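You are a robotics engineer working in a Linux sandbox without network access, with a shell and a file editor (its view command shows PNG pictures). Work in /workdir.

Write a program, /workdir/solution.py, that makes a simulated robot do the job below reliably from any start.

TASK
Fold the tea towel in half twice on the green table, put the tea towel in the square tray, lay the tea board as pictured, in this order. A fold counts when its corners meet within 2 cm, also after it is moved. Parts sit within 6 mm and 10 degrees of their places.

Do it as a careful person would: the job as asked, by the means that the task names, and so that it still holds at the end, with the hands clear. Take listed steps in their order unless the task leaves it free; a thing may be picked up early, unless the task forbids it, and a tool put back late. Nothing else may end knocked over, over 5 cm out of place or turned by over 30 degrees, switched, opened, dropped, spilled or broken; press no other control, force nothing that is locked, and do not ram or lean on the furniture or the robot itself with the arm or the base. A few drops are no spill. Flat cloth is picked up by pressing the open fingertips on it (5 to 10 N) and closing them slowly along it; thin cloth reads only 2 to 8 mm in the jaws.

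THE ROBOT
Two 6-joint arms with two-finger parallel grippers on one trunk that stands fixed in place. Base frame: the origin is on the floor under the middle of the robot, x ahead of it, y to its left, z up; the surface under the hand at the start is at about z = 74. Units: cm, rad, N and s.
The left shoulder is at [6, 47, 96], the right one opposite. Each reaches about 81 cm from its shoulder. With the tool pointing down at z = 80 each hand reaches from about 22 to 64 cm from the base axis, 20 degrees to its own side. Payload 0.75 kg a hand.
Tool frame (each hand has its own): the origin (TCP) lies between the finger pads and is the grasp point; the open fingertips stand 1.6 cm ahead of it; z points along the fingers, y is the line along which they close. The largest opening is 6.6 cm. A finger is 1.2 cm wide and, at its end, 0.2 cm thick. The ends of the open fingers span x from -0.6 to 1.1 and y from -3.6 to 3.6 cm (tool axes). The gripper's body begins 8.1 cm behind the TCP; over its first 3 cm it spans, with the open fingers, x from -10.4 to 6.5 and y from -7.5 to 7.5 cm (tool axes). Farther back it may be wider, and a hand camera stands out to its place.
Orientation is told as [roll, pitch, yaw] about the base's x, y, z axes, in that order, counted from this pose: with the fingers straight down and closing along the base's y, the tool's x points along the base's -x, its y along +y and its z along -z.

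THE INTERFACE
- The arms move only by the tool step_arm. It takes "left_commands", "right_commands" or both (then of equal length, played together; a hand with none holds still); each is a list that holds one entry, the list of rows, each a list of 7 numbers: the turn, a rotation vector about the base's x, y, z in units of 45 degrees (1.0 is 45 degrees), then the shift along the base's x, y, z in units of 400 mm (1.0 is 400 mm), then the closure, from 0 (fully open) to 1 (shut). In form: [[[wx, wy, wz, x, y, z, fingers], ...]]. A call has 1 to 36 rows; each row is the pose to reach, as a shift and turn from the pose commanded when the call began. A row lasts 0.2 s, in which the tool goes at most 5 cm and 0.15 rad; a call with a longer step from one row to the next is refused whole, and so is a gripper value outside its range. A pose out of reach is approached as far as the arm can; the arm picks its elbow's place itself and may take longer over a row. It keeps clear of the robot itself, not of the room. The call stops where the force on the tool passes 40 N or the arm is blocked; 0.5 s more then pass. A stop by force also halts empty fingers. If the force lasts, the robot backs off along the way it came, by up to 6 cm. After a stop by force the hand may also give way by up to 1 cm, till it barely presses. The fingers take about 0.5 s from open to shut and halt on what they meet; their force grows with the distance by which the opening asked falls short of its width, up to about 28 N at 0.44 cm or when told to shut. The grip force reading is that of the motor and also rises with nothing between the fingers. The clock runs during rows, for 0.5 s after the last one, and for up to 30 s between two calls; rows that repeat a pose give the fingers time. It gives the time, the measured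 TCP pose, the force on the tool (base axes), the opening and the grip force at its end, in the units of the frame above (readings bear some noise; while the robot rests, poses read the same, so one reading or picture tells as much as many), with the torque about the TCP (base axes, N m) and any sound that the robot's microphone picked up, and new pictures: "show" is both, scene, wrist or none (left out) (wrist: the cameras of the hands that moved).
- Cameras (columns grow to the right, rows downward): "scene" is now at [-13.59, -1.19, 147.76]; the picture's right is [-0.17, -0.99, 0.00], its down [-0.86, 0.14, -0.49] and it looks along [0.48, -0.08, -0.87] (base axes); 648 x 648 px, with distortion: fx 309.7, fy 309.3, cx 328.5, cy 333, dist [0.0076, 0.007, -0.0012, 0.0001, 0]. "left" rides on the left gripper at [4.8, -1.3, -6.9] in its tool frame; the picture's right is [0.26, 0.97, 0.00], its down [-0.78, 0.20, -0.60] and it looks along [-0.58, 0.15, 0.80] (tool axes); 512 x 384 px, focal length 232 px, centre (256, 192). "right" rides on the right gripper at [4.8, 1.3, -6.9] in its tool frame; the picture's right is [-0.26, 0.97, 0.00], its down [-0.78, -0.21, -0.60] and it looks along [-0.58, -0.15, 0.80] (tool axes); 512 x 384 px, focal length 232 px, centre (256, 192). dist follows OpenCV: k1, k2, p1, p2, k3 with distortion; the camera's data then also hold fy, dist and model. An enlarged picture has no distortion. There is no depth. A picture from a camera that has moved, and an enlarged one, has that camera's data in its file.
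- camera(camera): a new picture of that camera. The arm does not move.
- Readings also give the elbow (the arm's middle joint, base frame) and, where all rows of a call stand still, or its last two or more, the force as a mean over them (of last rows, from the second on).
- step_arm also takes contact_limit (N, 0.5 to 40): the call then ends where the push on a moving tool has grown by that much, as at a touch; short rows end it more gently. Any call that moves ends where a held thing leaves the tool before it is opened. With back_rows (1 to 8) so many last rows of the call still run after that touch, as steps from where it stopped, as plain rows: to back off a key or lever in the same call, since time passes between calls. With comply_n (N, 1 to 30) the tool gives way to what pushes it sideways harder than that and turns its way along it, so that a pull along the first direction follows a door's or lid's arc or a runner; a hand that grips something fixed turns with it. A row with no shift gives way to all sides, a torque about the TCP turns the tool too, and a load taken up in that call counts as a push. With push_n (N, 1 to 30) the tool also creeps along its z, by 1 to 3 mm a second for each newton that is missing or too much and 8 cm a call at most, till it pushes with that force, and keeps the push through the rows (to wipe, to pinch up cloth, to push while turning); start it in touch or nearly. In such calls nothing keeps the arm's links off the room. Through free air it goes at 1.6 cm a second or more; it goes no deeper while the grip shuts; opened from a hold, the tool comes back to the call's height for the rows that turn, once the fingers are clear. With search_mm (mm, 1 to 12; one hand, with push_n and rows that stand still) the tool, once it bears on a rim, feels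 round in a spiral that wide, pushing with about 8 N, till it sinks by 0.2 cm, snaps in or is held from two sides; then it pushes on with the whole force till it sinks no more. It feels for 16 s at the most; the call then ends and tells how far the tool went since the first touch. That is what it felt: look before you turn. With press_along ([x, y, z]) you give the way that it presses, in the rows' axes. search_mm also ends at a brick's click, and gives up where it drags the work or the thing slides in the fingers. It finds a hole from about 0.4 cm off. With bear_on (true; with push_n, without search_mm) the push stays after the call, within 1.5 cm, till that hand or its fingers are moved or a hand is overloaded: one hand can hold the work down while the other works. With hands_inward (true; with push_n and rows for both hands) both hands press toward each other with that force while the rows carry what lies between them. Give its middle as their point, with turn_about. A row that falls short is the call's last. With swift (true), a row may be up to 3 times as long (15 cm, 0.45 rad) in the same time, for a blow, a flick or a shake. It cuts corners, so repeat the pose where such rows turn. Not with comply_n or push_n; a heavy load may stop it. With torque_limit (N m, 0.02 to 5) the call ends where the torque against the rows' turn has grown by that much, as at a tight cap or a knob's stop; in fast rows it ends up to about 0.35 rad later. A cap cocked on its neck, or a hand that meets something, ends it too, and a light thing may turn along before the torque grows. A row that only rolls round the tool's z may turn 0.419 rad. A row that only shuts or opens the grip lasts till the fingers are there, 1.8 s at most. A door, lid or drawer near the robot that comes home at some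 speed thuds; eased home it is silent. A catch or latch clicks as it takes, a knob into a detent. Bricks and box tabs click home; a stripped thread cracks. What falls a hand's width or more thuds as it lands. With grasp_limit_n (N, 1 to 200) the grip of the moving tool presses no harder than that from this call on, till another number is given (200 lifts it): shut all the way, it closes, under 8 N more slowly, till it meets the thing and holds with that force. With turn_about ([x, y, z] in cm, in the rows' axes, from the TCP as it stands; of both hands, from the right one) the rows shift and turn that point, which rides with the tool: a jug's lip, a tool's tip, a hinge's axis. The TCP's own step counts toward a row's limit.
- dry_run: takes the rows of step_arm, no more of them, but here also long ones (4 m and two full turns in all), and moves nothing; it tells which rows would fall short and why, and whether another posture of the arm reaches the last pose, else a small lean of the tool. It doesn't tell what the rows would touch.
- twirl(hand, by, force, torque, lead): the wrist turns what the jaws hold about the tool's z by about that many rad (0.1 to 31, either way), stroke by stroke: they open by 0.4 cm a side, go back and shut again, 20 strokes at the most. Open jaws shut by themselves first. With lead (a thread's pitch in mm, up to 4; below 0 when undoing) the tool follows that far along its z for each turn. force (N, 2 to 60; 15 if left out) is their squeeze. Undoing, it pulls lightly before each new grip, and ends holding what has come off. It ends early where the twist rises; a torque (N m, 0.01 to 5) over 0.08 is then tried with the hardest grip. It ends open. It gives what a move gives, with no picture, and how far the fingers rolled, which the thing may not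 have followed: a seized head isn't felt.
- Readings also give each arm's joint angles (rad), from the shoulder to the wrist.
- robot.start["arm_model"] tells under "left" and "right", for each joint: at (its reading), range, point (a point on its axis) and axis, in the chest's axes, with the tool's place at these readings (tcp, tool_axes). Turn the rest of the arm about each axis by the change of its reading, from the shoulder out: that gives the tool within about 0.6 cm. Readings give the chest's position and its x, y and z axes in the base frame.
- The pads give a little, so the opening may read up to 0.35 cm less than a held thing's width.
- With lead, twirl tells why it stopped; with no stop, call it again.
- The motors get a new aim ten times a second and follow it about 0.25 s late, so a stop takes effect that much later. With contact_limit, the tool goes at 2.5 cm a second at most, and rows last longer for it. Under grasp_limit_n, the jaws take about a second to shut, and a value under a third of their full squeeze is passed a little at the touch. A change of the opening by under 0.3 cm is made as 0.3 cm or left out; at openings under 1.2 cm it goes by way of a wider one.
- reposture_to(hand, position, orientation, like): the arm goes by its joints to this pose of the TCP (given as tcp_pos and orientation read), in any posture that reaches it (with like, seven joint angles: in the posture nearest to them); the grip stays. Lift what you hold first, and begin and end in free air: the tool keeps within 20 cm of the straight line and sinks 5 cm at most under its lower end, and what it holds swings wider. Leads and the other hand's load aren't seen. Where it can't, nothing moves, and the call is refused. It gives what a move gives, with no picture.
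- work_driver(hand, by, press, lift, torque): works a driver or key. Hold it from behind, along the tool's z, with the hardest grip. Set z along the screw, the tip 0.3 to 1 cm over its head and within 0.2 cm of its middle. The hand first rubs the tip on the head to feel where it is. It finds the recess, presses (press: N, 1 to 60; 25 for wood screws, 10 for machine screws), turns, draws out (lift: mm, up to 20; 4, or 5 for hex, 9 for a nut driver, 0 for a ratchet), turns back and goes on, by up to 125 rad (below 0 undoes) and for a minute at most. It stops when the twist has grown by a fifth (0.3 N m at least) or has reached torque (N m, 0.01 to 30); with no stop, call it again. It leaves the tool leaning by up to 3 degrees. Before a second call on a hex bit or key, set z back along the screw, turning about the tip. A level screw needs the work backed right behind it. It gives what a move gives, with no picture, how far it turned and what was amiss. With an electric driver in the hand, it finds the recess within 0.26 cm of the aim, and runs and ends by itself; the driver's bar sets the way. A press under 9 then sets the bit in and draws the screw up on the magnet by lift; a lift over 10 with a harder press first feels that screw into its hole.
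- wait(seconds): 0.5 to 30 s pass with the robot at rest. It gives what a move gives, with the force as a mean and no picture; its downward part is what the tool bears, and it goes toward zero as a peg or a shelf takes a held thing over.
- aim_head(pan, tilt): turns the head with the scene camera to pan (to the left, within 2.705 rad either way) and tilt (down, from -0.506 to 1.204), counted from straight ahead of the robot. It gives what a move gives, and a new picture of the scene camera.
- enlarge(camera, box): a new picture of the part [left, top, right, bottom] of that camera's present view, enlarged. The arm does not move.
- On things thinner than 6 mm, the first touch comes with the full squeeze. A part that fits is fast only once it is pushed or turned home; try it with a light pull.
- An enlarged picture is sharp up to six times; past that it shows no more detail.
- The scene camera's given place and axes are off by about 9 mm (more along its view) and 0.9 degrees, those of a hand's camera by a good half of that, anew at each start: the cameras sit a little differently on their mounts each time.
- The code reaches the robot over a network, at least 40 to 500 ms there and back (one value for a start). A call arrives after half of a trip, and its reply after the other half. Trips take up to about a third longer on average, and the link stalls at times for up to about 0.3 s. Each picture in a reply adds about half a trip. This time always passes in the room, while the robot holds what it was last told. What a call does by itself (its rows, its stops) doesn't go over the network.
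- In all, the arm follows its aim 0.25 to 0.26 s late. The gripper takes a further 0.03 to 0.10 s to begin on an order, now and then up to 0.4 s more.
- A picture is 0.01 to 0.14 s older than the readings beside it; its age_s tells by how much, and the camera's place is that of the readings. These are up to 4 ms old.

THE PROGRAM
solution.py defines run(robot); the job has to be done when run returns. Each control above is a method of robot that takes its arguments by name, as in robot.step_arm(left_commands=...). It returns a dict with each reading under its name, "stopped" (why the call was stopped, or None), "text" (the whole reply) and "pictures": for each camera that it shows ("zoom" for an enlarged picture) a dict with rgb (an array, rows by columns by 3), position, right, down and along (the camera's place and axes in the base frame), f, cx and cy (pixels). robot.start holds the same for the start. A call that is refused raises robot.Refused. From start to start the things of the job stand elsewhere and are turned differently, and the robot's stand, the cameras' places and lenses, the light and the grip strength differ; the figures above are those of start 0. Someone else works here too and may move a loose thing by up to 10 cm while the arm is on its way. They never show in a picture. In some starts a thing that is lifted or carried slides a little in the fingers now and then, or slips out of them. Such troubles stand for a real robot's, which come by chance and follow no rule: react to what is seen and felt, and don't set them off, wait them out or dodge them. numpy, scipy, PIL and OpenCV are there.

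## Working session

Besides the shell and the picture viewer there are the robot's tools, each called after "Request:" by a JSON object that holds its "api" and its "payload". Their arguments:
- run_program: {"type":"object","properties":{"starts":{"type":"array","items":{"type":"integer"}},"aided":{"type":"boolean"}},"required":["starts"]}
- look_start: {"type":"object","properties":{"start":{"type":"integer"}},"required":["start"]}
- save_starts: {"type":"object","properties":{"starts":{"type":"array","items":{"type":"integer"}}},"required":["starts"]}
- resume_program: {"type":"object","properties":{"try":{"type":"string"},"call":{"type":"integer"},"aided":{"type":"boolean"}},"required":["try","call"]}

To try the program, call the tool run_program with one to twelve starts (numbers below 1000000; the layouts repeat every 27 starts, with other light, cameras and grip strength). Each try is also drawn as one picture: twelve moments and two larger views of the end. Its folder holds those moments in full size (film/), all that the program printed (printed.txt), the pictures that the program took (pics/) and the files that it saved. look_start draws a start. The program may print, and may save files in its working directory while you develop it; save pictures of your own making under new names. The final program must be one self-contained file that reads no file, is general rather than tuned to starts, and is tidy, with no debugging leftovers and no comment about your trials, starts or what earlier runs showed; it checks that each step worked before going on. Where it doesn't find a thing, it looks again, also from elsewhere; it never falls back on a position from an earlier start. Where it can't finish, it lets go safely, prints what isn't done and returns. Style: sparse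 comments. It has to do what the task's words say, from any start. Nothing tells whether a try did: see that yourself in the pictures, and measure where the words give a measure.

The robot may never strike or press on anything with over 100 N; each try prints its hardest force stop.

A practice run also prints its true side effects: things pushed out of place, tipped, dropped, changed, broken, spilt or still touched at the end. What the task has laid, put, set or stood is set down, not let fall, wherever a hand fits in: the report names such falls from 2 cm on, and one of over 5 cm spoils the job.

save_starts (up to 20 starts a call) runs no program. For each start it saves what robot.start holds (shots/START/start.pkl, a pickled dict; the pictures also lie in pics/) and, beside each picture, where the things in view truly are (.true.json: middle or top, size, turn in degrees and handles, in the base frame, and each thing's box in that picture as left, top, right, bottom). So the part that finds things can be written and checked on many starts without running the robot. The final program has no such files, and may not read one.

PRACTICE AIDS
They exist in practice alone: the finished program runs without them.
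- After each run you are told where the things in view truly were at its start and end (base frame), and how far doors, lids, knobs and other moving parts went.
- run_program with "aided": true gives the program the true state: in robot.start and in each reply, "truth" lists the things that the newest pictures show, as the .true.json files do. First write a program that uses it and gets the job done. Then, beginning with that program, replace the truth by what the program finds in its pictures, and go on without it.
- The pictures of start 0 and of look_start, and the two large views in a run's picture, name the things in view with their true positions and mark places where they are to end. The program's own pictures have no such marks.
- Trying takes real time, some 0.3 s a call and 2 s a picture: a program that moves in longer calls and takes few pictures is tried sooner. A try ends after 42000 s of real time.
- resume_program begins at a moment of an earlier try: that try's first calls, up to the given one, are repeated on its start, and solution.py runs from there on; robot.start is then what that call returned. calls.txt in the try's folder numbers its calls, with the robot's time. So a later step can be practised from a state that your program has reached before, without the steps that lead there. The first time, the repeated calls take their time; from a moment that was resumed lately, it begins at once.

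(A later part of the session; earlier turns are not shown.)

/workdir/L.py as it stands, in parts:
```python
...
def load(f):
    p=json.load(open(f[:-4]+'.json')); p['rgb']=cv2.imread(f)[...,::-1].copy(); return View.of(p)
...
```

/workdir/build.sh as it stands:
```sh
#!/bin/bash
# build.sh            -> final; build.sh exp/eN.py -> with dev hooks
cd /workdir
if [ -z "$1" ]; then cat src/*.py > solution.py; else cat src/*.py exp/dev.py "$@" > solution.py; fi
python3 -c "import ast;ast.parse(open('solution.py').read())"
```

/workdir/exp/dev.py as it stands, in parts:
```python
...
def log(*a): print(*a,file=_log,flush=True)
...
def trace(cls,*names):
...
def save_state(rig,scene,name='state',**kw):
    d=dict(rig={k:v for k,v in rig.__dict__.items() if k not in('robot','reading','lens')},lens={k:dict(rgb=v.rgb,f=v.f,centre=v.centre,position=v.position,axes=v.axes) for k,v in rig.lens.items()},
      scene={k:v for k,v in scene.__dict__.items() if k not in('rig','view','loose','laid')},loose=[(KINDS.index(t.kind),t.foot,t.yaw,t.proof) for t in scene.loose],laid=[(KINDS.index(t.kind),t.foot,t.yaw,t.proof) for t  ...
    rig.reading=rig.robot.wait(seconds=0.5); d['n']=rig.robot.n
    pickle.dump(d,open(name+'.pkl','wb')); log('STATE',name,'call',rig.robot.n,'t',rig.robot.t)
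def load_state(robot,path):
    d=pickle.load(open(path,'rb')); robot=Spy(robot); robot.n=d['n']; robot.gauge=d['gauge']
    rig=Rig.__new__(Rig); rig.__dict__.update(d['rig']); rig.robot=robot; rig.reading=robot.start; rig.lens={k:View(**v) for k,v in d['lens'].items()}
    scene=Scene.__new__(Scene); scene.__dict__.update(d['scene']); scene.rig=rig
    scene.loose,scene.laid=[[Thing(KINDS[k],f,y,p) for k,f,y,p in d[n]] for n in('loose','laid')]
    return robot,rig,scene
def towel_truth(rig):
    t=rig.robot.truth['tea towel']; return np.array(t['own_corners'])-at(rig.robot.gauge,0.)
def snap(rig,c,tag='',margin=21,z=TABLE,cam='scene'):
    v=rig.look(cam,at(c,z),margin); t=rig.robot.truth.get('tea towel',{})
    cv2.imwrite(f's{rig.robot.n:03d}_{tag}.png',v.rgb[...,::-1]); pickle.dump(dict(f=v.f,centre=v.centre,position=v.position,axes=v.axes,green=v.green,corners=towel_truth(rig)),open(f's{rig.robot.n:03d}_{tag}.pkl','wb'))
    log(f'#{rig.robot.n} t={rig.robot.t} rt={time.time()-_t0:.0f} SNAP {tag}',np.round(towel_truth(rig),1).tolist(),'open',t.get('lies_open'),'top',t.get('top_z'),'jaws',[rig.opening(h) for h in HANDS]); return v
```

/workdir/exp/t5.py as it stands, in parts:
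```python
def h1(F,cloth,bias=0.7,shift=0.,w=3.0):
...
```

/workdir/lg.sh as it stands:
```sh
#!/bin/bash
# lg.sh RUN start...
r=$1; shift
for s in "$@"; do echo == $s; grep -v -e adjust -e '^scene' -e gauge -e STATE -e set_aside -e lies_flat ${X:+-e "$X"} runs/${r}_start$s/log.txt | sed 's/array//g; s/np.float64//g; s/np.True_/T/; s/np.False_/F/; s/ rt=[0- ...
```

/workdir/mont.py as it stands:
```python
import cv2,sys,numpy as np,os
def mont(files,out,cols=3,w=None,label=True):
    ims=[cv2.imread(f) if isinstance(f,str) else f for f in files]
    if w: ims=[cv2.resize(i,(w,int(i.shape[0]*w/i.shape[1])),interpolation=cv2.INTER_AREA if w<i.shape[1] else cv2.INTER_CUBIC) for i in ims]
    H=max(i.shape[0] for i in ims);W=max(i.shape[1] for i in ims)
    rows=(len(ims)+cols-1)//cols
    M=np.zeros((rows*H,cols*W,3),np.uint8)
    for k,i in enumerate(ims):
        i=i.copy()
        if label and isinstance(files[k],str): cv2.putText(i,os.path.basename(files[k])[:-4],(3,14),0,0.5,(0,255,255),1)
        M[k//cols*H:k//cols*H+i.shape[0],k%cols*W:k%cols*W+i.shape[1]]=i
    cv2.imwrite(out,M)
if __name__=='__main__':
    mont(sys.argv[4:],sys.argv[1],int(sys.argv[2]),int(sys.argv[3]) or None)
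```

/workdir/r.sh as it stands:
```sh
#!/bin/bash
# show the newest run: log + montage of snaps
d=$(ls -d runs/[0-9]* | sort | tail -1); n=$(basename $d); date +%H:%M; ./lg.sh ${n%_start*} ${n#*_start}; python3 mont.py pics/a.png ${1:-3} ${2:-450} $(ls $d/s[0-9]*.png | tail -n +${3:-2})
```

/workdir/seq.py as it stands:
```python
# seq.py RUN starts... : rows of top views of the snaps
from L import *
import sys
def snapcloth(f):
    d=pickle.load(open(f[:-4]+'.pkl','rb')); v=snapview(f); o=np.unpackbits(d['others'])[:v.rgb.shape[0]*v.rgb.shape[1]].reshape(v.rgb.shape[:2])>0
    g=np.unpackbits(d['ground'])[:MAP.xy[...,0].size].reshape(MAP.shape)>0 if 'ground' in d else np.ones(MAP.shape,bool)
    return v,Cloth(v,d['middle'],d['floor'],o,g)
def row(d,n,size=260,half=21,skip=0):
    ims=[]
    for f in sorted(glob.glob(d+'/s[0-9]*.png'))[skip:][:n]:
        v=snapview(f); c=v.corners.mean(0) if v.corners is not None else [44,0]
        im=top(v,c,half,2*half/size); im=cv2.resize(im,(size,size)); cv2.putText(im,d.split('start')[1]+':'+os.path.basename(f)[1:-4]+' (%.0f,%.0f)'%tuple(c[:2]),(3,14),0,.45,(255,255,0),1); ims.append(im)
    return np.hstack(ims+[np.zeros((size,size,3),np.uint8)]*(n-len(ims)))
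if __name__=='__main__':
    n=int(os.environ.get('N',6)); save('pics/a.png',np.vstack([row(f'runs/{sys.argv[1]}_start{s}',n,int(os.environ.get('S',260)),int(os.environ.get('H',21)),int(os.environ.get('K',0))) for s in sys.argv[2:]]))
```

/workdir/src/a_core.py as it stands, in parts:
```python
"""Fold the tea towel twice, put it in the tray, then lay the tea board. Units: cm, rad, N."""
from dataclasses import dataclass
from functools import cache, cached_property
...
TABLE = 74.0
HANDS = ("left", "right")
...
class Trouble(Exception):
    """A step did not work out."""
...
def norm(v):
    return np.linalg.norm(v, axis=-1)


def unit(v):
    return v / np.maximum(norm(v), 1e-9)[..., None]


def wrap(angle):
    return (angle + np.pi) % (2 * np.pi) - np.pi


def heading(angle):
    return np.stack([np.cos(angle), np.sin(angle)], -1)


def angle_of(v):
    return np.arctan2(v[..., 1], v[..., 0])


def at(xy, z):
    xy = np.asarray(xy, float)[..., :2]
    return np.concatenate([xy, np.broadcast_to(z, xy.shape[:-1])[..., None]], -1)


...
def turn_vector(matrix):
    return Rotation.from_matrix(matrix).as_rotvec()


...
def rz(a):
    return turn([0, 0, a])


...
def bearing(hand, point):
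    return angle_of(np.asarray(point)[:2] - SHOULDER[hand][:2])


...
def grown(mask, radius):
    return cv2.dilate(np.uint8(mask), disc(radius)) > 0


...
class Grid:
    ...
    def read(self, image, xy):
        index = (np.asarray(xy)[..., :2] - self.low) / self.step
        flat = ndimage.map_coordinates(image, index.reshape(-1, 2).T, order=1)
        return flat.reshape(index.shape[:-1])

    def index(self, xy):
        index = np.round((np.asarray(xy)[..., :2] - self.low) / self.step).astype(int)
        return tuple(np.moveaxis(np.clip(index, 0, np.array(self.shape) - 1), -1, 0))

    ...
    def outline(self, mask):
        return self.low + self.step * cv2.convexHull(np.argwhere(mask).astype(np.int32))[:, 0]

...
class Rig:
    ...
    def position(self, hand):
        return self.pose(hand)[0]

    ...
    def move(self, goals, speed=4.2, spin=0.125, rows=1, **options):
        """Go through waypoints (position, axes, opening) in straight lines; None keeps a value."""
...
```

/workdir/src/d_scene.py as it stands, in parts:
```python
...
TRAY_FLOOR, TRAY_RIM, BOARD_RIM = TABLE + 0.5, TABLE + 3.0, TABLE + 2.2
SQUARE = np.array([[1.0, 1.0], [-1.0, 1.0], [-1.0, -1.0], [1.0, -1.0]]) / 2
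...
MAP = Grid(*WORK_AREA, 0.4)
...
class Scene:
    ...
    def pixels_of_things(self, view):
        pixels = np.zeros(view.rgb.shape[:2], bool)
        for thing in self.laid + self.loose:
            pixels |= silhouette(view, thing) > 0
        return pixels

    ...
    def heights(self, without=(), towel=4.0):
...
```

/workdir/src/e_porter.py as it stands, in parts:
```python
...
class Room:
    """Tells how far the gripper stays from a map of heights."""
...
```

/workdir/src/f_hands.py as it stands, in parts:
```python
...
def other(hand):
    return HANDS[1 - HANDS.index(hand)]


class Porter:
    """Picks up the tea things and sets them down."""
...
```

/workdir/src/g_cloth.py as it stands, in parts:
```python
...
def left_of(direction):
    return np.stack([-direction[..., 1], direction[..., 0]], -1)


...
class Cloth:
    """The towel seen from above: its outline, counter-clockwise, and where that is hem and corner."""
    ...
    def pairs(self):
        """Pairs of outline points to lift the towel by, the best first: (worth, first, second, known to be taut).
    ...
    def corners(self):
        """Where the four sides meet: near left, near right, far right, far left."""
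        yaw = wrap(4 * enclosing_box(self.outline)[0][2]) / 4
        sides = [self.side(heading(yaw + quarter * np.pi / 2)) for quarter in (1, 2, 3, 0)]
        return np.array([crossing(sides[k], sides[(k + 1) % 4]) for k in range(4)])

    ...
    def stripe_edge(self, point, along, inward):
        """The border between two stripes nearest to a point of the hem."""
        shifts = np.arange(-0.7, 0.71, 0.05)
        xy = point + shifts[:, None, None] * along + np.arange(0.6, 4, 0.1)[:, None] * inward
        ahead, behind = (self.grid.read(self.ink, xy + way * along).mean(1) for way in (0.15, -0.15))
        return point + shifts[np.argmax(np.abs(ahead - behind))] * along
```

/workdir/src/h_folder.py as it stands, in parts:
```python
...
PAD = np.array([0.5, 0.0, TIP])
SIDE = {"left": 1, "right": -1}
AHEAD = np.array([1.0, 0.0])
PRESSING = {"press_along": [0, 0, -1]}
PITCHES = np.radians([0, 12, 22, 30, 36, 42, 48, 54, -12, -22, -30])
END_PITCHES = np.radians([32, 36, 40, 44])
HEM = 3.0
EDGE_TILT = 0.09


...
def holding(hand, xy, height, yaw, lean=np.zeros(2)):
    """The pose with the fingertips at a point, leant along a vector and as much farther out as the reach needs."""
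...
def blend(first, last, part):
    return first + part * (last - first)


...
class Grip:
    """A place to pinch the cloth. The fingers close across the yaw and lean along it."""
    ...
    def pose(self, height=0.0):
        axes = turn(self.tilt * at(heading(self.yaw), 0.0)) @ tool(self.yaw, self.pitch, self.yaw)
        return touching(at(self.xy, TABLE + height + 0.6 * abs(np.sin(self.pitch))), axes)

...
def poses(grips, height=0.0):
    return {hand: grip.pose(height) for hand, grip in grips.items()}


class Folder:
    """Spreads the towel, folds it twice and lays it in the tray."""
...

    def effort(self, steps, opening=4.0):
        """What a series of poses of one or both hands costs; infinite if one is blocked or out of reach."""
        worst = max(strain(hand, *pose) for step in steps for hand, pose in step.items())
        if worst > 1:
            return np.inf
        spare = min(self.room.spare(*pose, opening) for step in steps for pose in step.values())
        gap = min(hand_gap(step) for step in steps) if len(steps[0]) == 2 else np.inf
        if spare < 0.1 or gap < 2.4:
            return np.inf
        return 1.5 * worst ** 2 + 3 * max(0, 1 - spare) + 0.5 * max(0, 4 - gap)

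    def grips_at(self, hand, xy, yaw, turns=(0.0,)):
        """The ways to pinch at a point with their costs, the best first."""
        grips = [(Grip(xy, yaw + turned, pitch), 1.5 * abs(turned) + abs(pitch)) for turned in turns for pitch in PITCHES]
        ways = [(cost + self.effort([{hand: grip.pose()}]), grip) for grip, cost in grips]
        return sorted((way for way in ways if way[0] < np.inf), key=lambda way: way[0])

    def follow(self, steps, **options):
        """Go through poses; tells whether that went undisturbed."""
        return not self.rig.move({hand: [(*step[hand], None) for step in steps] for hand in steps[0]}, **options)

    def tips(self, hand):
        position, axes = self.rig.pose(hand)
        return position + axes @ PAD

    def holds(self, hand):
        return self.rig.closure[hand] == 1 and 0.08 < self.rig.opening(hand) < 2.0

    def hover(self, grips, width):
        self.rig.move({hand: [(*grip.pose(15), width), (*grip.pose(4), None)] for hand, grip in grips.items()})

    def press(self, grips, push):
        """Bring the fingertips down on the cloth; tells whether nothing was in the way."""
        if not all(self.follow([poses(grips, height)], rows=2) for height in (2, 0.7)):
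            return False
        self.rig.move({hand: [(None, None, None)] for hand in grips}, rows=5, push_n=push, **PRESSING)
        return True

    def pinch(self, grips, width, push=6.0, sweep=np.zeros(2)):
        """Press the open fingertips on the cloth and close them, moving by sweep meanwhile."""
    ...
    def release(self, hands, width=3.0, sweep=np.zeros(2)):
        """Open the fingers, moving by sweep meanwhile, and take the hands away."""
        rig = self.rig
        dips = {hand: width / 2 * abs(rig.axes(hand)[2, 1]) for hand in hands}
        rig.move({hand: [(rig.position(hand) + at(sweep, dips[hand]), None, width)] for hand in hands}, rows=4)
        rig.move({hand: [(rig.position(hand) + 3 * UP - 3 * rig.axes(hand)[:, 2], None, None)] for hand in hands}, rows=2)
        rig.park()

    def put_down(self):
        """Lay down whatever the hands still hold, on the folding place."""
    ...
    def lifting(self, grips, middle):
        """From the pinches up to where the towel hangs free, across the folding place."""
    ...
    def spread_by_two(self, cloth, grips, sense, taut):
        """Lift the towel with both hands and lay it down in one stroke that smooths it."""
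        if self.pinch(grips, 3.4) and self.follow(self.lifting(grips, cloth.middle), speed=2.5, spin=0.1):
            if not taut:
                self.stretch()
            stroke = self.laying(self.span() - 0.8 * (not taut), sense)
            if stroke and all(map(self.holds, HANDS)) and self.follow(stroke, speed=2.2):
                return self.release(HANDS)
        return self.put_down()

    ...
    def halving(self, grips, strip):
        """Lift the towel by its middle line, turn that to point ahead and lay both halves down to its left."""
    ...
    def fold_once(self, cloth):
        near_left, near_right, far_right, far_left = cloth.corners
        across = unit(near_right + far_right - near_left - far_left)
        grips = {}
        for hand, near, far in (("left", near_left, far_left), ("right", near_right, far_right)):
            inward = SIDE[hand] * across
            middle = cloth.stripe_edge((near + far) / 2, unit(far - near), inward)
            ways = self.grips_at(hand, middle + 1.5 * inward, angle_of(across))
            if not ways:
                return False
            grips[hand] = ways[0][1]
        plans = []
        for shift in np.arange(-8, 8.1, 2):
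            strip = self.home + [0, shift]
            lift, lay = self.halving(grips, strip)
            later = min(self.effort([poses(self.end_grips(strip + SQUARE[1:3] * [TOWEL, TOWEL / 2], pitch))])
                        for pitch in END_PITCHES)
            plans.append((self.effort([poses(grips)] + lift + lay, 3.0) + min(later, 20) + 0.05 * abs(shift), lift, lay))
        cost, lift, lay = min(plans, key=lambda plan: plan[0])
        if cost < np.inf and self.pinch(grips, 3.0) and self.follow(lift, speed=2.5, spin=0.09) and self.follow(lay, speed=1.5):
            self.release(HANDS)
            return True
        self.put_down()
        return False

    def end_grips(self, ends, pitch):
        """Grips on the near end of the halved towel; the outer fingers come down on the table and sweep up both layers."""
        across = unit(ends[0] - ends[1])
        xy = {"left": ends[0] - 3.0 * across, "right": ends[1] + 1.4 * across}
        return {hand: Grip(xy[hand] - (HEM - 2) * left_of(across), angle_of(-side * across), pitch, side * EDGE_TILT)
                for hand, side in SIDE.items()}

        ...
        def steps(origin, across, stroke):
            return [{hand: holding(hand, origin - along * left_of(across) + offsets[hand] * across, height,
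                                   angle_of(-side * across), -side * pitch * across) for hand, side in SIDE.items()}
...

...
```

```bash
cd /workdir; cp src/h_folder.py exp/h_folder_old.txt; python3 - <<'E'
s=open('src/h_folder.py').read()
i=s.index('    def end_grips(self, ends, pitch):')
s=s[:i]+'''    def quartering(self, grips, span, crease):
        """Lift the halved towel by its middle line and lay both halves down toward the robot, behind a crease."""
        centre, yaw = (grips["left"].xy + grips["right"].xy) / 2, grips["left"].yaw

        def step(xy, height, yaw=-np.pi / 2, back=0.0):
            return {hand: holding(hand, xy - side * span / 2 * heading(yaw), max(height - 0.8 * (side > 0), 0.8),
                                  yaw + np.pi * (side < 0), side * 0.57 * heading(yaw) - back * AHEAD)
                    for hand, side in SIDE.items()}

        lift = [step(centre, height, yaw) for height in (4.5, 10, 16)] + [step(crease - 14.5 * AHEAD, 16)] * 3
        stroke = ((-14.5, 13.5, 0), (-7.5, 7.5, 0.12), (-3, 3.5, 0.24), (0, 1.7, 0.3), (0.1, 0.8, 0.3))
        return lift, [step(crease + along * AHEAD, height, back=back) for along, height, back in stroke]

    def fold_again(self, cloth):
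        """The right hand raises a ridge in both layers, the left one takes its other end, and both fold along it."""
        middles, across = cloth.middle_line()
        right = Grip(middles[1] - 3.1 * across, angle_of(-across), 0.56)
        pulled = Grip(right.xy + 1.3 * across, right.yaw, right.pitch)
        left = Grip(middles[0] + 2.6 * across, angle_of(across), 0.75)
        grips = {"left": left, "right": pulled}
        plans = []
        for ahead in (-2, 1):
            for aside in (-3, 0, 3, 6):
                crease = self.place + [ahead, aside]
                later = self.grips_at("left", crease, -np.pi / 2, pitches=CARRY_PITCHES)
                lift, lay = self.quartering(grips, 10.0, crease)
                plans.append((self.effort(lift + lay, 1.0, 1.5) + (later[0][0] if later else 20), crease))
        cost, crease = min(plans, key=lambda plan: plan[0])
        cost += self.effort([{"right": right.pose()}]) + self.effort([{"left": left.pose(), "right": pulled.pose(4)}])
        if (cost < np.inf and self.pinch({"right": right}, 3.7)
                and self.follow([{"right": right.pose(2)}, {"right": pulled.pose(4)}], speed=1.5)
                and self.pinch({"left": left}, 3.6)):
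            lift, lay = self.quartering(grips, (self.tips("right") - self.tips("left"))[:2] @ across + 0.4, crease)
            if self.follow(lift[:1], speed=1.5) and self.follow(lift[1:], speed=2.5) and self.follow(lay, speed=1.5):
                self.release(HANDS, 3.2, 1.6 * AHEAD)
                return True
        self.put_down()
        return False

    # ------------------------------------------------------------ into the tray

    def take_edge(self, hand, grip, outward):
        """Take an edge by its faces: the inner finger stays where it lands, the outer one sweeps up to it."""
        rig, width = self.rig, 4.2

        def opened(opening):
            tilt = np.sign(left_of(outward) @ heading(grip.yaw)) * min(STACK / max(opening, 0.01), 0.3)
            return Grip(grip.xy + opening / 2 * outward, grip.yaw, grip.pitch, tilt)

        self.hover({hand: opened(width)}, width)
        if not self.press({hand: opened(width)}, 8.0):
            return False
        landed = rig.position(hand) - opened(width).pose()[0]
        rig.move({hand: [(opened(opening).pose()[0] + landed, opened(opening).pose()[1], opening)
                         for opening in np.linspace(width, 0, 11)[1:]]}, push_n=8.0, grasp_limit_n=200, **PRESSING)
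        if rig.opening(hand) > 1.2:
            rig.move({hand: [(None, None, 0.0)]}, rows=3)
        return self.holds(hand)

    def carrying(self, hand, grip, outward, yaw):
        """Lift the folded towel by its crease and trail it into the tray, with the crease toward a yaw."""
        spin, onward = wrap(yaw - angle_of(outward)), heading(yaw)
        top, end = grip.xy - 9 * outward, self.scene.tray[:2] + 4.8 * onward

        def step(xy, height, part):
            turned = grip.yaw + part * spin
            return {hand: holding(hand, xy, height, turned, grip.pitch * heading(turned))}

        lift = [step(grip.xy - back * outward, height, 0) for back, height in ((0.5, 3), (4, 9), (9, 15), (9, 22))]
        lift += [step(blend(top, end - 16.5 * onward, part), 22, part) for part in (*np.linspace(0.125, 1, 8), 1, 1)]
        stroke = ((-16.5, 16.5), (-13, 12.5), (-7.3, 7.5), (-3, 3.5), (0, 1.7), (0.1, 0.9))
        return lift, [step(end + along * onward, TRAY_FLOOR - TABLE + height, 1) for along, height in stroke]

    def to_tray(self, cloth):
        near_left, near_right, far_right, far_left = cloth.corners
        outward = left_of(unit(near_right - near_left))
        middle = (near_left + near_right + far_right + far_left) / 4
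        xy = middle + (((near_left + near_right) / 2 - middle) @ outward + 11.3) * outward
        plans = []
        for hand in HANDS:
            for facing in (-1, 1):
                yaw = angle_of(facing * left_of(outward))
                for cost, grip in self.grips_at(hand, xy + 2.1 * outward, yaw, pitches=CARRY_PITCHES)[:3]:
                    grip.xy = xy
                    for lying in self.scene.tray[2] + np.arange(4) * np.pi / 2:
                        lift, lay = self.carrying(hand, grip, outward, lying)
                        meant = rz(lying - angle_of(outward)) @ grip.pose()[1]
                        askew = max(norm(turn_vector(step[hand][1] @ meant.T)) for step in lay[1:])
                        plans.append((cost + self.effort(lift + lay, 1.0) + 5 * askew, hand, grip, lift, lay, lying))
        cost, hand, grip, lift, lay, lying = min(plans, key=lambda plan: plan[0], default=(np.inf,) * 6)
        if cost == np.inf:
            raise Trouble("there is no way to the tray")
        if self.take_edge(hand, grip, outward) and self.follow(lift, speed=2.5, spin=0.09) and self.follow(lay, speed=1.5):
            self.release([hand], 2.8, 1.4 * heading(lying))
            return True
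        self.put_down()
        return False
'''
s=s.replace('''END_PITCHES = np.radians([32, 36, 40, 44])
HEM = 3.0
EDGE_TILT = 0.09
''','''CARRY_PITCHES = np.radians([12, 22, 30, 36, 42])
STACK = 0.4
DRIFT = 0.6
''')
s=s.replace('''    def effort(self, steps, opening=4.0):''','''    def effort(self, steps, opening=4.0, apart=2.4):''').replace("if spare < 0.1 or gap < 2.4:","if spare < 0.1 or gap < apart:")
s=s.replace('''turns=(0.0,)):''','''turns=(0.0,), pitches=PITCHES):''').replace("for turned in turns for pitch in PITCHES]","for turned in turns for pitch in pitches]")
s=s.replace('''        if not all(self.follow([poses(grips, height)], rows=2) for height in (2, 0.7)):
            return False
''','''        short = {hand: replace(grip, xy=grip.xy - DRIFT * heading(bearing(hand, grip.xy))) for hand, grip in grips.items()}
        if not all(self.follow([poses(short, height)], rows=2) for height in (2, 0.7)):
            return False
''')
old=s[s.index('        near_left, near_right, far_right, far_left = cloth.corners\n        across = unit(near_right + far_right - near_left - far_left)\n        grips = {}'):s.index('        cost, lift, lay = min(plans, key=lambda plan: plan[0])\n        if cost < np.inf and self.pinch(grips, 3.0)')]
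s=s.replace(old,'''        middles, across = cloth.middle_line()
        grips = {}
        for hand, middle in zip(HANDS, middles):
            ways = self.grips_at(hand, middle + 1.9 * SIDE[hand] * across + 0.6 * left_of(across), angle_of(across))
            if not ways:
                return False
            grips[hand] = ways[0][1]
        plans = []
        for shift in np.arange(-8, 8.1, 2):
            strip = self.home + [0, shift]
            lift, lay = self.halving(grips, strip)
            later = self.effort([{hand: Grip(strip + [0, 5 * side], -side * np.pi / 2, 0.6).pose() for hand, side in SIDE.items()}],
                                apart=1.0)
            plans.append((self.effort([poses(grips)] + lift + lay, 3.0) + min(later, 20) + 0.05 * abs(shift), lift, lay))
''')
open('src/h_folder.py','w').write(s)
s=open('src/a_core.py').read().replace('from dataclasses import dataclass','from dataclasses import dataclass, replace'); open('src/a_core.py','w').write(s)
s=open('src/g_cloth.py').read()
s+='''
    def middle_line(self):
        """The middles of the left and the right side, and the direction from the one to the other."""
        near_left, near_right, far_right, far_left = self.corners
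        across = unit(near_right + far_right - near_left - far_left)
        middles = []
        for near, far, inward in ((near_left, far_left, across), (near_right, far_right, -across)):
            middle = self.stripe_edge((near + far) / 2, unit(far - near), inward)
            rim = self.outline[np.argmin(norm(self.outline - middle))]
            middles.append(middle + ((rim - middle) @ inward) * inward)
        return middles, across
'''
open('src/g_cloth.py','w').write(s)
E
cat > exp/t3.py <<'E'
def fingers(rig,h):
    p,a=rig.pose(h); o=rig.opening(h)/2
    return np.round([p+a@(PAD+[0,s*o,0])-[0,0,TABLE] for s in (1,-1)],2).tolist()
def watch_folder(detail=False):
    trace(Folder,'spread_by_one','stretch','trail','put_down','fold_once','fold_again','to_tray','lies_flat','take_edge')
    def wrapm(name,after,before=None):
        f=getattr(Folder,name)
        def g(self,*a,**k):
            if before: before(self,*a)
            r=f(self,*a,**k); after(self,r,*a); return r
        setattr(Folder,name,g)
    def after_pinch(self,r,grips,*a):
        log(f'#{self.rig.robot.n} t={self.rig.robot.t} pinch',r,[(h,g.xy,round(np.degrees(g.yaw)),round(np.degrees(g.pitch)),'tip-aim',self.tips(h)-at(g.xy,TABLE),self.rig.opening(h)) for h,g in grips.items()])
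    wrapm('pinch',after_pinch)
    def after_plan(self,r,cloth): log('   plan',round(float(next(cloth.pairs())[0]),1),r and r[1:])
    wrapm('plan_spreading',after_plan)
    if detail:
        def mid(self): 
            hs=[h for h in HANDS if self.tips(h)[2]<TABLE+25] or HANDS; return np.mean([self.tips(h) for h in hs],0)
        def sn(self,tag): m=mid(self); snap(self.rig,m[:2],tag,13,max(TABLE,m[2]-6))
        def after_follow(self,r,steps):
            log('      follow',r,[(h,self.tips(h)-[0,0,TABLE],'err',self.rig.position(h)-p[0]) for h,p in steps[-1].items()])
            if len(steps)>1: sn(self,'f')
        wrapm('follow',after_follow)
        wrapm('press',lambda self,r,grips,*a:log('      pressed',[(h,self.tips(h)-at(g.xy,TABLE)) for h,g in grips.items()]))
        wrapm('take_edge',lambda self,r,hand,grip,o:(log('   edge',grip,fingers(self.rig,hand)),sn(self,'edge')))
    def look(self,points,margin=3.0,floor=TABLE):
        rig=self.rig; view=rig.look("scene",at(points,floor),margin); t=rig.robot.truth.get('tea towel',{})
        n=f's{rig.robot.n:03d}'; cv2.imwrite(n+'.png',view.rgb[...,::-1]); tr=towel_truth(rig) if t else None
        pickle.dump(dict(f=view.f,centre=view.centre,position=view.position,axes=view.axes,green=view.green,corners=tr,floor=floor,ground=np.packbits(self.scene.ground),middle=(np.min(points,0)+np.max(points,0))/2,others=np.packbits(grown(self.scene.pixels_of_things(view),3))),open(n+'.pkl','wb'))
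        log(f'#{rig.robot.n} t={rig.robot.t} rt={time.time()-_t0:.0f} SNAP',None if tr is None else np.round(tr-[0,0,TABLE],1).tolist(),'top',t.get('top_z'))
        return Cloth(view,(np.min(points,0)+np.max(points,0))/2,floor,grown(self.scene.pixels_of_things(view),3),self.scene.ground)
    Folder.look=look
def flaws(cl,w,l):
    try: log('   flaws',cl.flaws(w,l),'corners',cl.corners.tolist() and np.round(cl.corners,1).tolist())
    except Trouble as e: log('   flaws',e)
def mism(rig):
    c=towel_truth(rig); return np.round(np.sort(cdist(c,c)[np.triu_indices(4,1)]),1).tolist()
def resume(robot,path,detail=True):
    d=pickle.load(open(path,'rb')); robot,rig,scene=load_state(robot,path); watch_folder(detail)
    F=Folder.__new__(Folder); F.rig,F.scene,F.porter=rig,scene,Porter(rig,scene); F.place=d['place']; F.home=F.place-2.3*AHEAD; F.room=Room(scene.heights(towel=0))
    return robot,rig,scene,F
E
cat > exp/e18.py <<'E'
SRC='/workdir/runs/032_start14/h1.pkl'
def run(robot):
    robot,rig,scene,F=resume(robot,SRC); log(F.place,scene.tray)
    try:
        cl=F.look(MAP.outline(scene.towel)); F.fold_again(cl); cl=F.look(F.place+SQUARE*24); print(mism(rig)); flaws(cl,14.2,14.2)
        save_state(rig,scene,'h2',place=F.place)
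        F.to_tray(cl); snap(rig,scene.tray[:2],'tray',14); print('tray',mism(rig))
    except Exception: log(traceback.format_exc()); print('crash')
E
./build.sh exp/t3.py exp/e18.py; cat off.py
```

```text
from seq import *
class R0:
    n=0;t=0
def offline(d,name):
    D=pickle.load(open(f'{d}/{name}.pkl','rb')); S=Scene.__new__(Scene); S.__dict__.update(D['scene']); S.loose,S.laid=[[Thing(KINDS[k],f,y,p) for k,f,y,p in D[n]] for n in('loose','laid')]
    F=Folder.__new__(Folder); F.scene=S; F.place=D['place']; F.home=F.place-2.3*AHEAD; F.room=Room(S.heights(towel=0)); F.rig=None
    f=[f for f in sorted(glob.glob(d+'/s[0-9]*.png')) if int(os.path.basename(f)[1:4])<D['n']][-1]
    v,cl=snapcloth(f); return F,v,cl
def why(F,steps,o=3.0):
    print('  strain',[round(float(max(strain(h,*p) for h,p in st.items())),1) for st in steps]); print('  spare',[round(float(min(F.room.spare(*p,o) for p in st.values())),1) for st in steps])
    if len(steps[0])==2: print('  gap',[round(float(hand_gap(st)),1) for st in steps])
```

Request:
{"api": "resume_program", "payload": {"try": "032_start14", "call": 166, "aided": true}}

```text
start 14: the program ran to its end; ended at 390 s after 37 calls; force stops 0; side effects: none; picture: runs/049_start14/film.png
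truly, at the start (base frame, cm): tea towel middle [50.2, -4.2, 75.9], its own corners [[45.4, 4.7, 74.1], [46.4, -7.1, 74.1], [57.8, -11.8, 74.1], [59.2, 6.2, 74.1]], 34% lying open; green table top [58.8, 25.0, 74.0], turned 90.0 degrees; basket top [56.6, 32.5, 74.5], turned -88.0 degrees; bamboo tea board middle [43.8, -33.5, 75.1], turned -90.0 degrees; cup stand middle [32.3, 32.2, 74.6], turned -50.0 degrees; celadon cup middle [33.9, 41.7, 76.0], turned 36.0 degrees; cup stand middle [35.4, 7.7, 74.6], turned -57.0 degrees; celadon cup middle [41.1, 33.1, 76.0], turned -87.0 degrees; cup stand middle [28.7, 20.9, 74.6], turned -93.0 degrees; celadon cup middle [50.2, 12.7, 76.0], turned 129.0 degrees; small clay pot middle [72.6, -35.0, 76.8], turned 148.0 degrees; steel infuser middle [64.6, 11.3, 75.8], turned 162.0 degrees; clay lid middle [51.5, -14.4, 75.5], turned 83.0 degrees; square tray middle [56.6, 32.5, 75.5], turned -88.0 degrees; thumb nut middle [35.8, 48.0, 74.5], turned -90.0 degrees; circuit board middle [43.8, 50.5, 75.0], turned -90.0 degrees
truly, at the end (base frame, cm): tea towel middle [53.0, 30.7, 75.8], its own corners [[40.9, 27.7, 75.4], [45.0, 20.3, 74.3], [49.5, 39.7, 74.9], [50.1, 37.4, 74.9]], 35% lying open; green table top [58.8, 25.0, 74.0], turned 90.0 degrees; basket top [56.6, 32.5, 74.5], turned -88.0 degrees; bamboo tea board middle [43.8, -33.5, 75.1], turned -90.0 degrees; cup stand middle [32.3, 32.2, 74.6], turned -50.0 degrees; celadon cup middle [33.9, 41.7, 76.0], turned 36.0 degrees; cup stand middle [36.4, 23.7, 74.6], turned -47.0 degrees; celadon cup middle [41.1, 33.1, 76.0], turned -87.0 degrees; cup stand middle [28.7, 20.9, 74.6], turned -93.0 degrees; celadon cup middle [41.6, 40.5, 76.0], turned 129.0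 degrees; small clay pot middle [72.6, -35.0, 76.8], turned 148.0 degrees; steel infuser middle [64.6, 11.3, 75.8], turned 162.0 degrees; clay lid middle [63.5, -40.7, 75.5], turned 54.0 degrees; thumb nut middle [30.8, 48.0, 74.5], turned -90.0 degrees; thumb nut middle [35.8, 48.0, 74.5], turned -90.0 degrees; thumb nut middle [30.8, 53.0, 74.5], turned -90.0 degrees
[0.2, 0.4, 0.6, 2.4, 2.4, 2.5]
tray [2.4, 8.5, 13.4, 14.8, 17.9, 19.9]
```

```bash
cd /workdir; ./r.sh 4 400 2
```

```text
07:46
== 14
[43.2 0. ] [56.71 32.77 1.6 ]
#167 t=309.9 SNAP [[26.4, 6.2, 0.1], [55.0, 6.0, 0.1], [55.0, 6.4, 0.2], [26.5, 6.3, 0.2]] top 75.0
 follow True [('right', ([40.38, -4.76, 2.28]), 'err', ([-0.2 , 0.09, -0.04]))]
 follow True [('right', ([40.67, -4.83, 1.13]), 'err', ([0.08, 0.01, 0.1 ]))]
 pressed [('right', ([ 0.05, -0.14, 0.46]))]
#172 t=326.4 pinch True [('right', ([40.96, -4.39]), 90, 32, 'tip-aim', ([0.37, 0.04, 0.42]), 0.56)]
 follow True [('right', ([40.24, -6.17, 3.5 ]), 'err', ([-0.69, -0.45, -0.81]))]
#174 t=327.9 SNAP f [[27.7, 4.7, 74.1], [53.2, 4.0, 74.1], [53.1, 4.4, 74.2], [27.9, 4.8, 74.2]] open 0.45 top 78.6 jaws [6.35, 0.54]
 follow True [('left', ([40.69, 4.58, 2.42]), 'err', ([0.12, 0.01, 0.01]))]
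 follow True [('left', ([40.63, 4.45, 1.12]), 'err', ([ 0.07, -0.12, 0.01]))]
 pressed [('left', ([-0.19, 0.04, 0.48]))]
#179 t=342.5 pinch True [('left', ([40.94, 4.11]), -90, 43, 'tip-aim', ([-0.02, -0.26, 0.46]), 0.61)]
 follow True [('left', ([40.61, 5.12, 2.72]), 'err', ([-0.3 , 0.6 , -0.98])), ('right', ([41.08, -5.89, 4.68]), 'err', ([0.11, 0.19, 0.18]))]
 follow True [('left', ([29.56, 11.46, 14.72]), 'err', ([-0.14, 0.14, -0.47])), ('right', ([29.74, 0.58, 15.45]), 'err', ([ 0.04, -0.12, -0.55]))]
#182 t=347.1 SNAP f [[29.2, 12.6, 76.8], [30.6, 12.7, 77.1], [31.0, 13.3, 78.0], [29.0, 12.1, 77.2]] open 0.07 top 91.3 jaws [0.56, 0.54]
 follow True [('left', ([44.43, 11.1 , 1.34]), 'err', ([ 0.11, -0.16, 0.53])), ('right', ([44.05, 0.48, 0.94]), 'err', ([-0.23, -0.22, 0.14]))]
#184 t=351.5 SNAP f [[32.8, 13.5, 74.2], [33.0, 12.9, 74.1], [35.2, 13.4, 74.1], [32.9, 13.2, 74.4]] open 0.24 top 77.9 jaws [0.56, 0.56]
#167-187 t=358.8 fold_again -> True
#188 t=358.8 SNAP [[32.8, 13.5, 0.3], [33.0, 13.0, 0.1], [35.3, 13.5, 0.1], [32.9, 13.3, 0.4]] top 76.3
 flaws (([0.05, 0.59, 0.1 , 1.36]), (0.39115067371267015), (0.5563479162097207)) corners [[33.2, 13.5], [30.9, -0.6], [45.6, -2.4], [48.6, 11.6]]
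 follow True [('left', ([44.95, 5.1 , 2.2 ]), 'err', ([0.03, 0.07, 0.07]))]
 follow True [('left', ([44.9 , 4.95, 0.88]), 'err', ([-0.02, -0.08, 0.05]))]
 pressed [('left', ([-0.29, 0.32, 0.21]))]
#189-194 t=371.5 take_edge left Grip(xy=([43.26, 4.92]), yaw=(-1.73049154671 [ 0.99 -0.16] -> True
 edge Grip(xy=([43.26, 4.92]), yaw=(-1.7304915467153614), pitch=(0.20943951023931956), tilt=0.0) [[44.32, 4.8, 0.1], [43.43, 4.95, 0.34]]
#195 t=371.5 SNAP edge [[32.4, 12.8, 74.3], [32.7, 12.4, 74.1], [34.9, 13.0, 74.1], [33.6, 12.4, 74.6]] open 0.25 top 76.0 jaws [0.94, 6.41]
 follow True [('left', ([43.91, 32.58, 19.44]), 'err', ([-1.03, 0.17, -2.57]))]
#197 t=378.5 SNAP f [[38.4, 22.2, 74.1], [44.6, 20.3, 74.1], [42.5, 38.0, 80.2], [41.9, 36.3, 81.4]] open 0.18 top 94.9 jaws [0.86, 6.41]
 follow True [('left', ([61.79, 32.99, 1.55]), 'err', ([0.16, 0.06, 0.15]))]
#199 t=383.3 SNAP f [[40.3, 27.7, 75.4], [44.3, 20.3, 74.4], [48.7, 39.7, 74.9], [49.3, 37.3, 74.9]] open 0.35 top 78.7 jaws [0.86, 6.41]
#189-202 t=390.2 to_tray -> True
#203 t=390.2 SNAP tray [[40.2, 27.7, 75.4], [44.3, 20.3, 74.3], [48.8, 39.7, 74.9], [49.4, 37.4, 74.9]] open 0.35 top 78.8 jaws [6.61, 6.41]
```

View /workdir/pics/a.png

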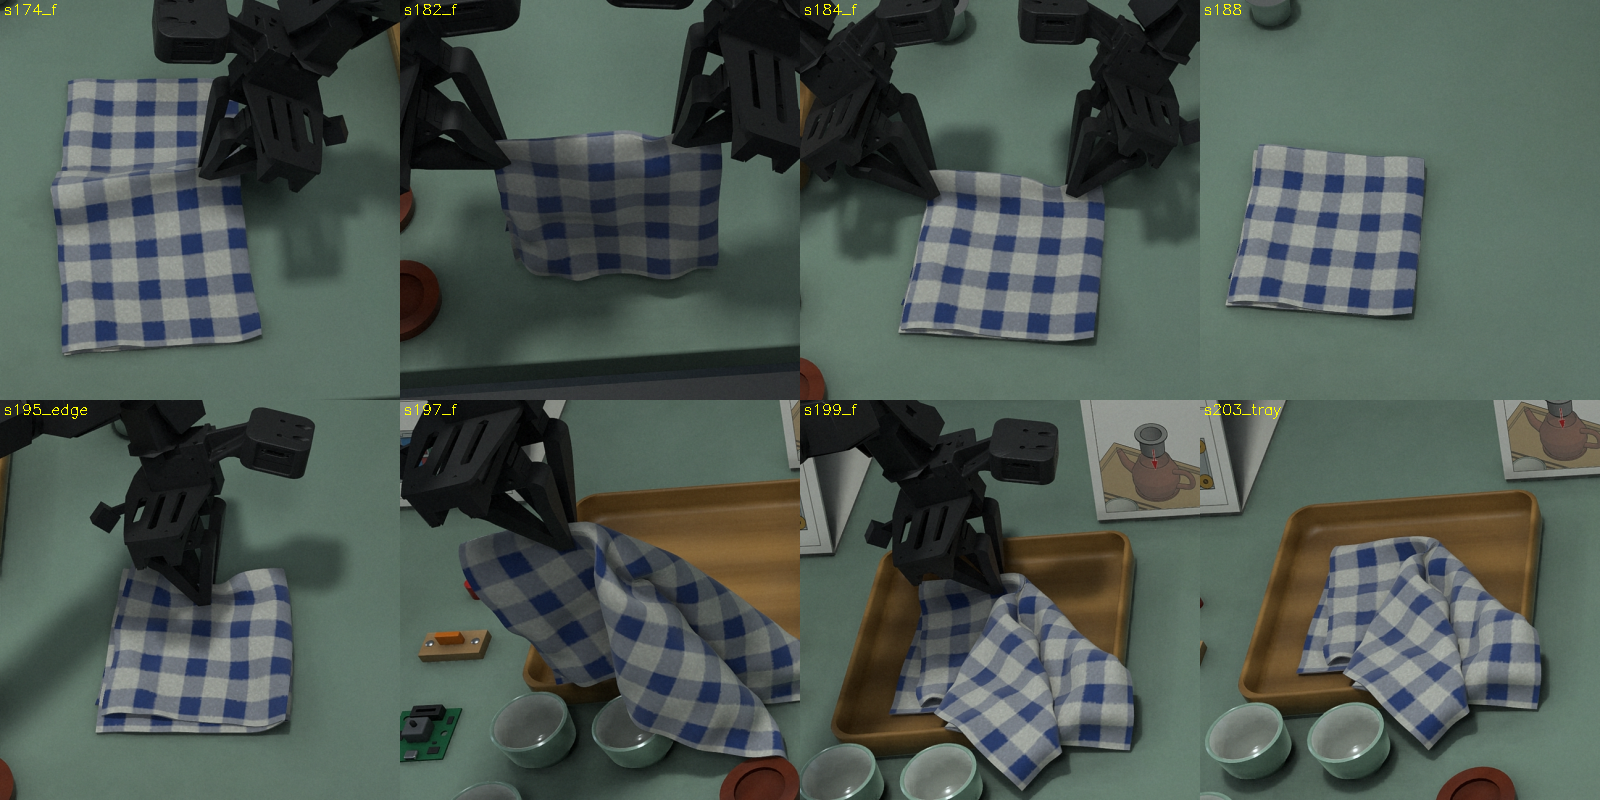

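```bash
cd /workdir
python3 - <<'E'
s=open('src/h_folder.py').read()
s=s.replace('''side * 0.57 * heading(yaw) - back * AHEAD)''','''side * 0.57 * heading(yaw) - back * (0.6 if side > 0 else 0.3) * AHEAD)''')
s=s.replace("stroke = ((-14.5, 13.5, 0), (-7.5, 7.5, 0.12), (-3, 3.5, 0.24), (0, 1.7, 0.3), (0.1, 0.8, 0.3))","stroke = ((-14.5, 13.5, 0), (-8, 7.5, 0.4), (-4, 3.5, 0.8), (-1.5, 1.5, 1), (0, 0.8, 1))")
s=s.replace("max(height - 0.8 * (side > 0), 0.8)","max(height - 0.8 * (side > 0), 0.5)")
s=s.replace("self.release(HANDS, 3.2, 1.6 * AHEAD)","self.release(HANDS, 2.6, 2.2 * AHEAD)")
s=s.replace("if self.follow(lift[:1], speed=1.5) and self.follow(lift[1:], speed=2.5) and self.follow(lay, speed=1.5):","if self.lift(lift) and self.follow(lay, speed=1.5):")
s=s.replace("self.follow(lift, speed=2.5, spin=0.09) and","self.lift(lift) and")
s=s.replace("self.follow(self.lifting(grips, cloth.middle), speed=2.5, spin=0.1)","self.lift(self.lifting(grips, cloth.middle))")
s=s.replace('''    def tips(self, hand):''','''    def lift(self, steps):
        """Go through poses after a pinch. The first one takes the pressure off, so that the others are met."""
        return self.follow(steps[:1], speed=1.5) and self.follow(steps[1:], speed=2.5, spin=0.09)

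    def tips(self, hand):''')
s=s.replace("rig, width = self.rig, 4.2","rig, width = self.rig, 5.6").replace("@ outward + 11.3) * outward","@ outward + 9.9) * outward").replace("xy + 2.1 * outward","xy + 2.8 * outward")
s=s.replace("self.scene.tray[:2] + 4.8 * onward","self.scene.tray[:2] + 3.6 * onward").replace("grip.xy - 9 * outward","grip.xy - 8 * outward")
s=s.replace("((0.5, 3), (4, 9), (9, 15), (9, 22))","((0.5, 3), (4, 8), (8, 14), (8, 21))").replace("end - 16.5 * onward, part), 22, part)","end - 15 * onward, part), 21, part)")
s=s.replace("((-16.5, 16.5), (-13, 12.5), (-7.3, 7.5), (-3, 3.5), (0, 1.7), (0.1, 0.9))","((-15, 15), (-11.5, 11), (-7, 7), (-3, 3.5), (0, 1.7), (0.1, 0.9))")
open('src/h_folder.py','w').write(s)
E
./build.sh exp/t3.py exp/e18.py
```

```text
(no output)
```

Request:
{"api": "resume_program", "payload": {"try": "032_start14", "call": 166, "aided": true}}

```text
start 14: the program ran to its end; ended at 382 s after 38 calls; force stops 0; side effects: none; picture: runs/050_start14/film.png
truly, at the start (base frame, cm): tea towel middle [50.2, -4.2, 75.9], its own corners [[45.4, 4.7, 74.1], [46.4, -7.1, 74.1], [57.8, -11.8, 74.1], [59.2, 6.2, 74.1]], 34% lying open; green table top [58.8, 25.0, 74.0], turned 90.0 degrees; basket top [56.6, 32.5, 74.5], turned -88.0 degrees; bamboo tea board middle [43.8, -33.5, 75.1], turned -90.0 degrees; cup stand middle [32.3, 32.2, 74.6], turned -50.0 degrees; celadon cup middle [33.9, 41.7, 76.0], turned 36.0 degrees; cup stand middle [35.4, 7.7, 74.6], turned -57.0 degrees; celadon cup middle [41.1, 33.1, 76.0], turned -87.0 degrees; cup stand middle [28.7, 20.9, 74.6], turned -93.0 degrees; celadon cup middle [50.2, 12.7, 76.0], turned 129.0 degrees; small clay pot middle [72.6, -35.0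, 76.8], turned 148.0 degrees; steel infuser middle [64.6, 11.3, 75.8], turned 162.0 degrees; clay lid middle [51.5, -14.4, 75.5], turned 83.0 degrees; square tray middle [56.6, 32.5, 75.5], turned -88.0 degrees; thumb nut middle [35.8, 48.0, 74.5], turned -90.0 degrees; circuit board middle [43.8, 50.5, 75.0], turned -90.0 degrees
truly, at the end (base frame, cm): tea towel middle [57.7, 33.2, 75.3], its own corners [[50.7, 40.1, 74.8], [51.3, 39.7, 74.7], [54.7, 42.1, 74.8], [50.2, 38.6, 74.7]], 26% lying open; green table top [58.8, 25.0, 74.0], turned 90.0 degrees; basket top [56.6, 32.5, 74.5], turned -88.0 degrees; bamboo tea board middle [43.8, -33.5, 75.1], turned -90.0 degrees; cup stand middle [32.3, 32.2, 74.6], turned -50.0 degrees; celadon cup middle [33.9, 41.7, 76.0], turned 36.0 degrees; cup stand middle [36.4, 23.7, 74.6], turned -47.0 degrees; celadon cup middle [41.1, 33.1, 76.0], turned -87.0 degrees; cup stand middle [28.7, 20.9, 74.6], turned -93.0 degrees; celadon cup middle [41.6, 40.5, 76.0], turned 129.0 degrees; small clay pot middle [72.6, -35.0, 76.8], turned 148.0 degrees; steel infuser middle [64.6, 11.3, 75.8], turned 162.0 degrees; clay lid middle [63.5, -40.7, 75.5], turned 54.0 degrees; thumb nut middle [30.8, 48.0, 74.5], turned -90.0 degrees; thumb nut middle [35.8, 48.0, 74.5], turned -90.0 degrees; thumb nut middle [30.8, 53.0, 74.5], turned -90.0 degrees
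[0.3, 0.6, 0.8, 2.5, 3.1, 3.1]
tray [0.7, 1.6, 1.6, 4.2, 4.5, 5.7]
```

```bash
cd /workdir; ./r.sh 4 400 2
```

```text
07:58
== 14
[43.2 0. ] [56.71 32.77 1.6 ]
#167 t=309.9 SNAP [[26.4, 6.2, 0.1], [55.0, 6.0, 0.1], [55.0, 6.4, 0.2], [26.5, 6.3, 0.2]] top 75.0
 follow True [('right', ([40.36, -4.72, 2.29]), 'err', ([-0.22, 0.12, -0.03]))]
 follow True [('right', ([40.69, -4.74, 1.1 ]), 'err', ([0.1 , 0.1 , 0.08]))]
 pressed [('right', ([-0.01, -0.07, 0.46]))]
#172 t=321.8 pinch True [('right', ([40.96, -4.39]), 90, 32, 'tip-aim', ([0.34, 0.1 , 0.44]), 0.34)]
 follow True [('right', ([40.25, -6.18, 3.25]), 'err', ([-0.69, -0.46, -1.06]))]
#174 t=323.2 SNAP f [[27.8, 4.8, 74.1], [53.0, 4.2, 74.1], [53.0, 4.5, 74.2], [27.9, 4.9, 74.2]] open 0.45 top 78.3 jaws [6.35, 0.34]
 follow True [('left', ([40.68, 4.6 , 2.43]), 'err', ([0.11, 0.03, 0.02]))]
 follow True [('left', ([40.69, 4.58, 1.17]), 'err', ([0.13, 0. , 0.07]))]
 pressed [('left', ([0.02, 0.19, 0.49]))]
#179 t=334.1 pinch True [('left', ([40.94, 4.11]), -90, 43, 'tip-aim', ([ 0.06, -0.07, 0.45]), 0.43)]
 follow True [('left', ([40.63, 5.06, 2.9 ]), 'err', ([-0.29, 0.47, -0.79])), ('right', ([40.96, -6.08, 4.56]), 'err', ([-0.01, 0.07, 0.05]))]
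 follow True [('left', ([26.7 , 8.63, 14.74]), 'err', ([ 0.01, 0.24, -0.45])), ('right', ([26.91, -2.41, 15.58]), 'err', ([ 0.21, -0.03, -0.41]))]
#182 t=338.7 SNAP f [[26.5, 9.4, 76.9], [27.9, 9.4, 77.2], [28.6, 10.2, 78.1], [26.2, 9.0, 77.2]] open 0.07 top 91.3 jaws [0.43, 0.34]
 follow True [('left', ([41.23, 8.12, 1.11]), 'err', ([ 0.03, -0.22, 0.61])), ('right', ([41.15, -2.31, 1.34]), 'err', ([-0.06, 0.02, 0.53]))]
#184 t=343.3 SNAP f [[29.4, 10.1, 74.1], [30.2, 9.9, 74.1], [32.6, 10.7, 74.1], [29.6, 10.0, 74.3]] open 0.24 top 77.5 jaws [0.43, 0.34]
#167-187 t=350.5 fold_again -> True
#188 t=350.5 SNAP [[29.6, 10.3, 0.1], [30.3, 10.0, 0.1], [32.7, 10.8, 0.1], [29.7, 10.1, 0.3]] top 76.8
 flaws (([ 0.69, 0.68, -0.06, 1.8 ]), (0.6820521577660715), (0.8280666540028091)) corners [[30.0, 11.0], [28.2, -3.8], [43.0, -5.5], [45.7, 8.4]]
 follow True [('left', ([41.32, 2.34, 2.12]), 'err', ([ 0.03, -0.05, -0.01]))]
 follow True [('left', ([41.17, 2.54, 0.76]), 'err', ([-0.11, 0.13, -0.07]))]
 pressed [('left', ([-0.35, 0.53, 0.22]))]
#189-194 t=362.3 take_edge left Grip(xy=([38.89, 2.26]), yaw=(-1.68873826064 [ 0.99 -0.12] -> True
 edge Grip(xy=([38.89, 2.26]), yaw=(-1.6887382606405075), pitch=(0.20943951023931956), tilt=0.0) [[39.52, 2.16, 0.19], [39.16, 2.2, 0.29]]
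#195 t=362.3 SNAP edge [[31.0, 11.0, 74.2], [31.6, 10.7, 74.1], [34.0, 11.0, 74.2], [31.6, 10.7, 74.5]] open 0.22 top 77.6 jaws [0.38, 6.35]
 follow True [('left', ([37.51, 2.91, 0.88]), 'err', ([-0.84, 0.55, -2.13]))]
 follow True [('left', ([45.29, 32.31, 20.81]), 'err', ([-0.02, -0.07, -0.19]))]
#198 t=369.9 SNAP f [[42.3, 40.2, 85.9], [44.5, 40.1, 86.1], [47.1, 38.7, 86.7], [42.6, 38.8, 85.9]] open 0.1 top 98.4 jaws [0.32, 6.35]
 follow True [('left', ([60.29, 32.99, 1.74]), 'err', ([-0.13, 0.1 , 0.34]))]
#200 t=374.9 SNAP f [[50.2, 40.1, 74.8], [51.0, 39.7, 74.7], [54.4, 41.9, 75.3], [49.7, 38.7, 74.7]] open 0.22 top 79.4 jaws [0.32, 6.35]
#189-203 t=381.6 to_tray -> True
#204 t=381.6 SNAP tray [[50.0, 40.1, 74.8], [50.6, 39.7, 74.7], [54.0, 42.1, 74.8], [49.5, 38.6, 74.7]] open 0.26 top 77.8 jaws [6.61, 6.35]
```

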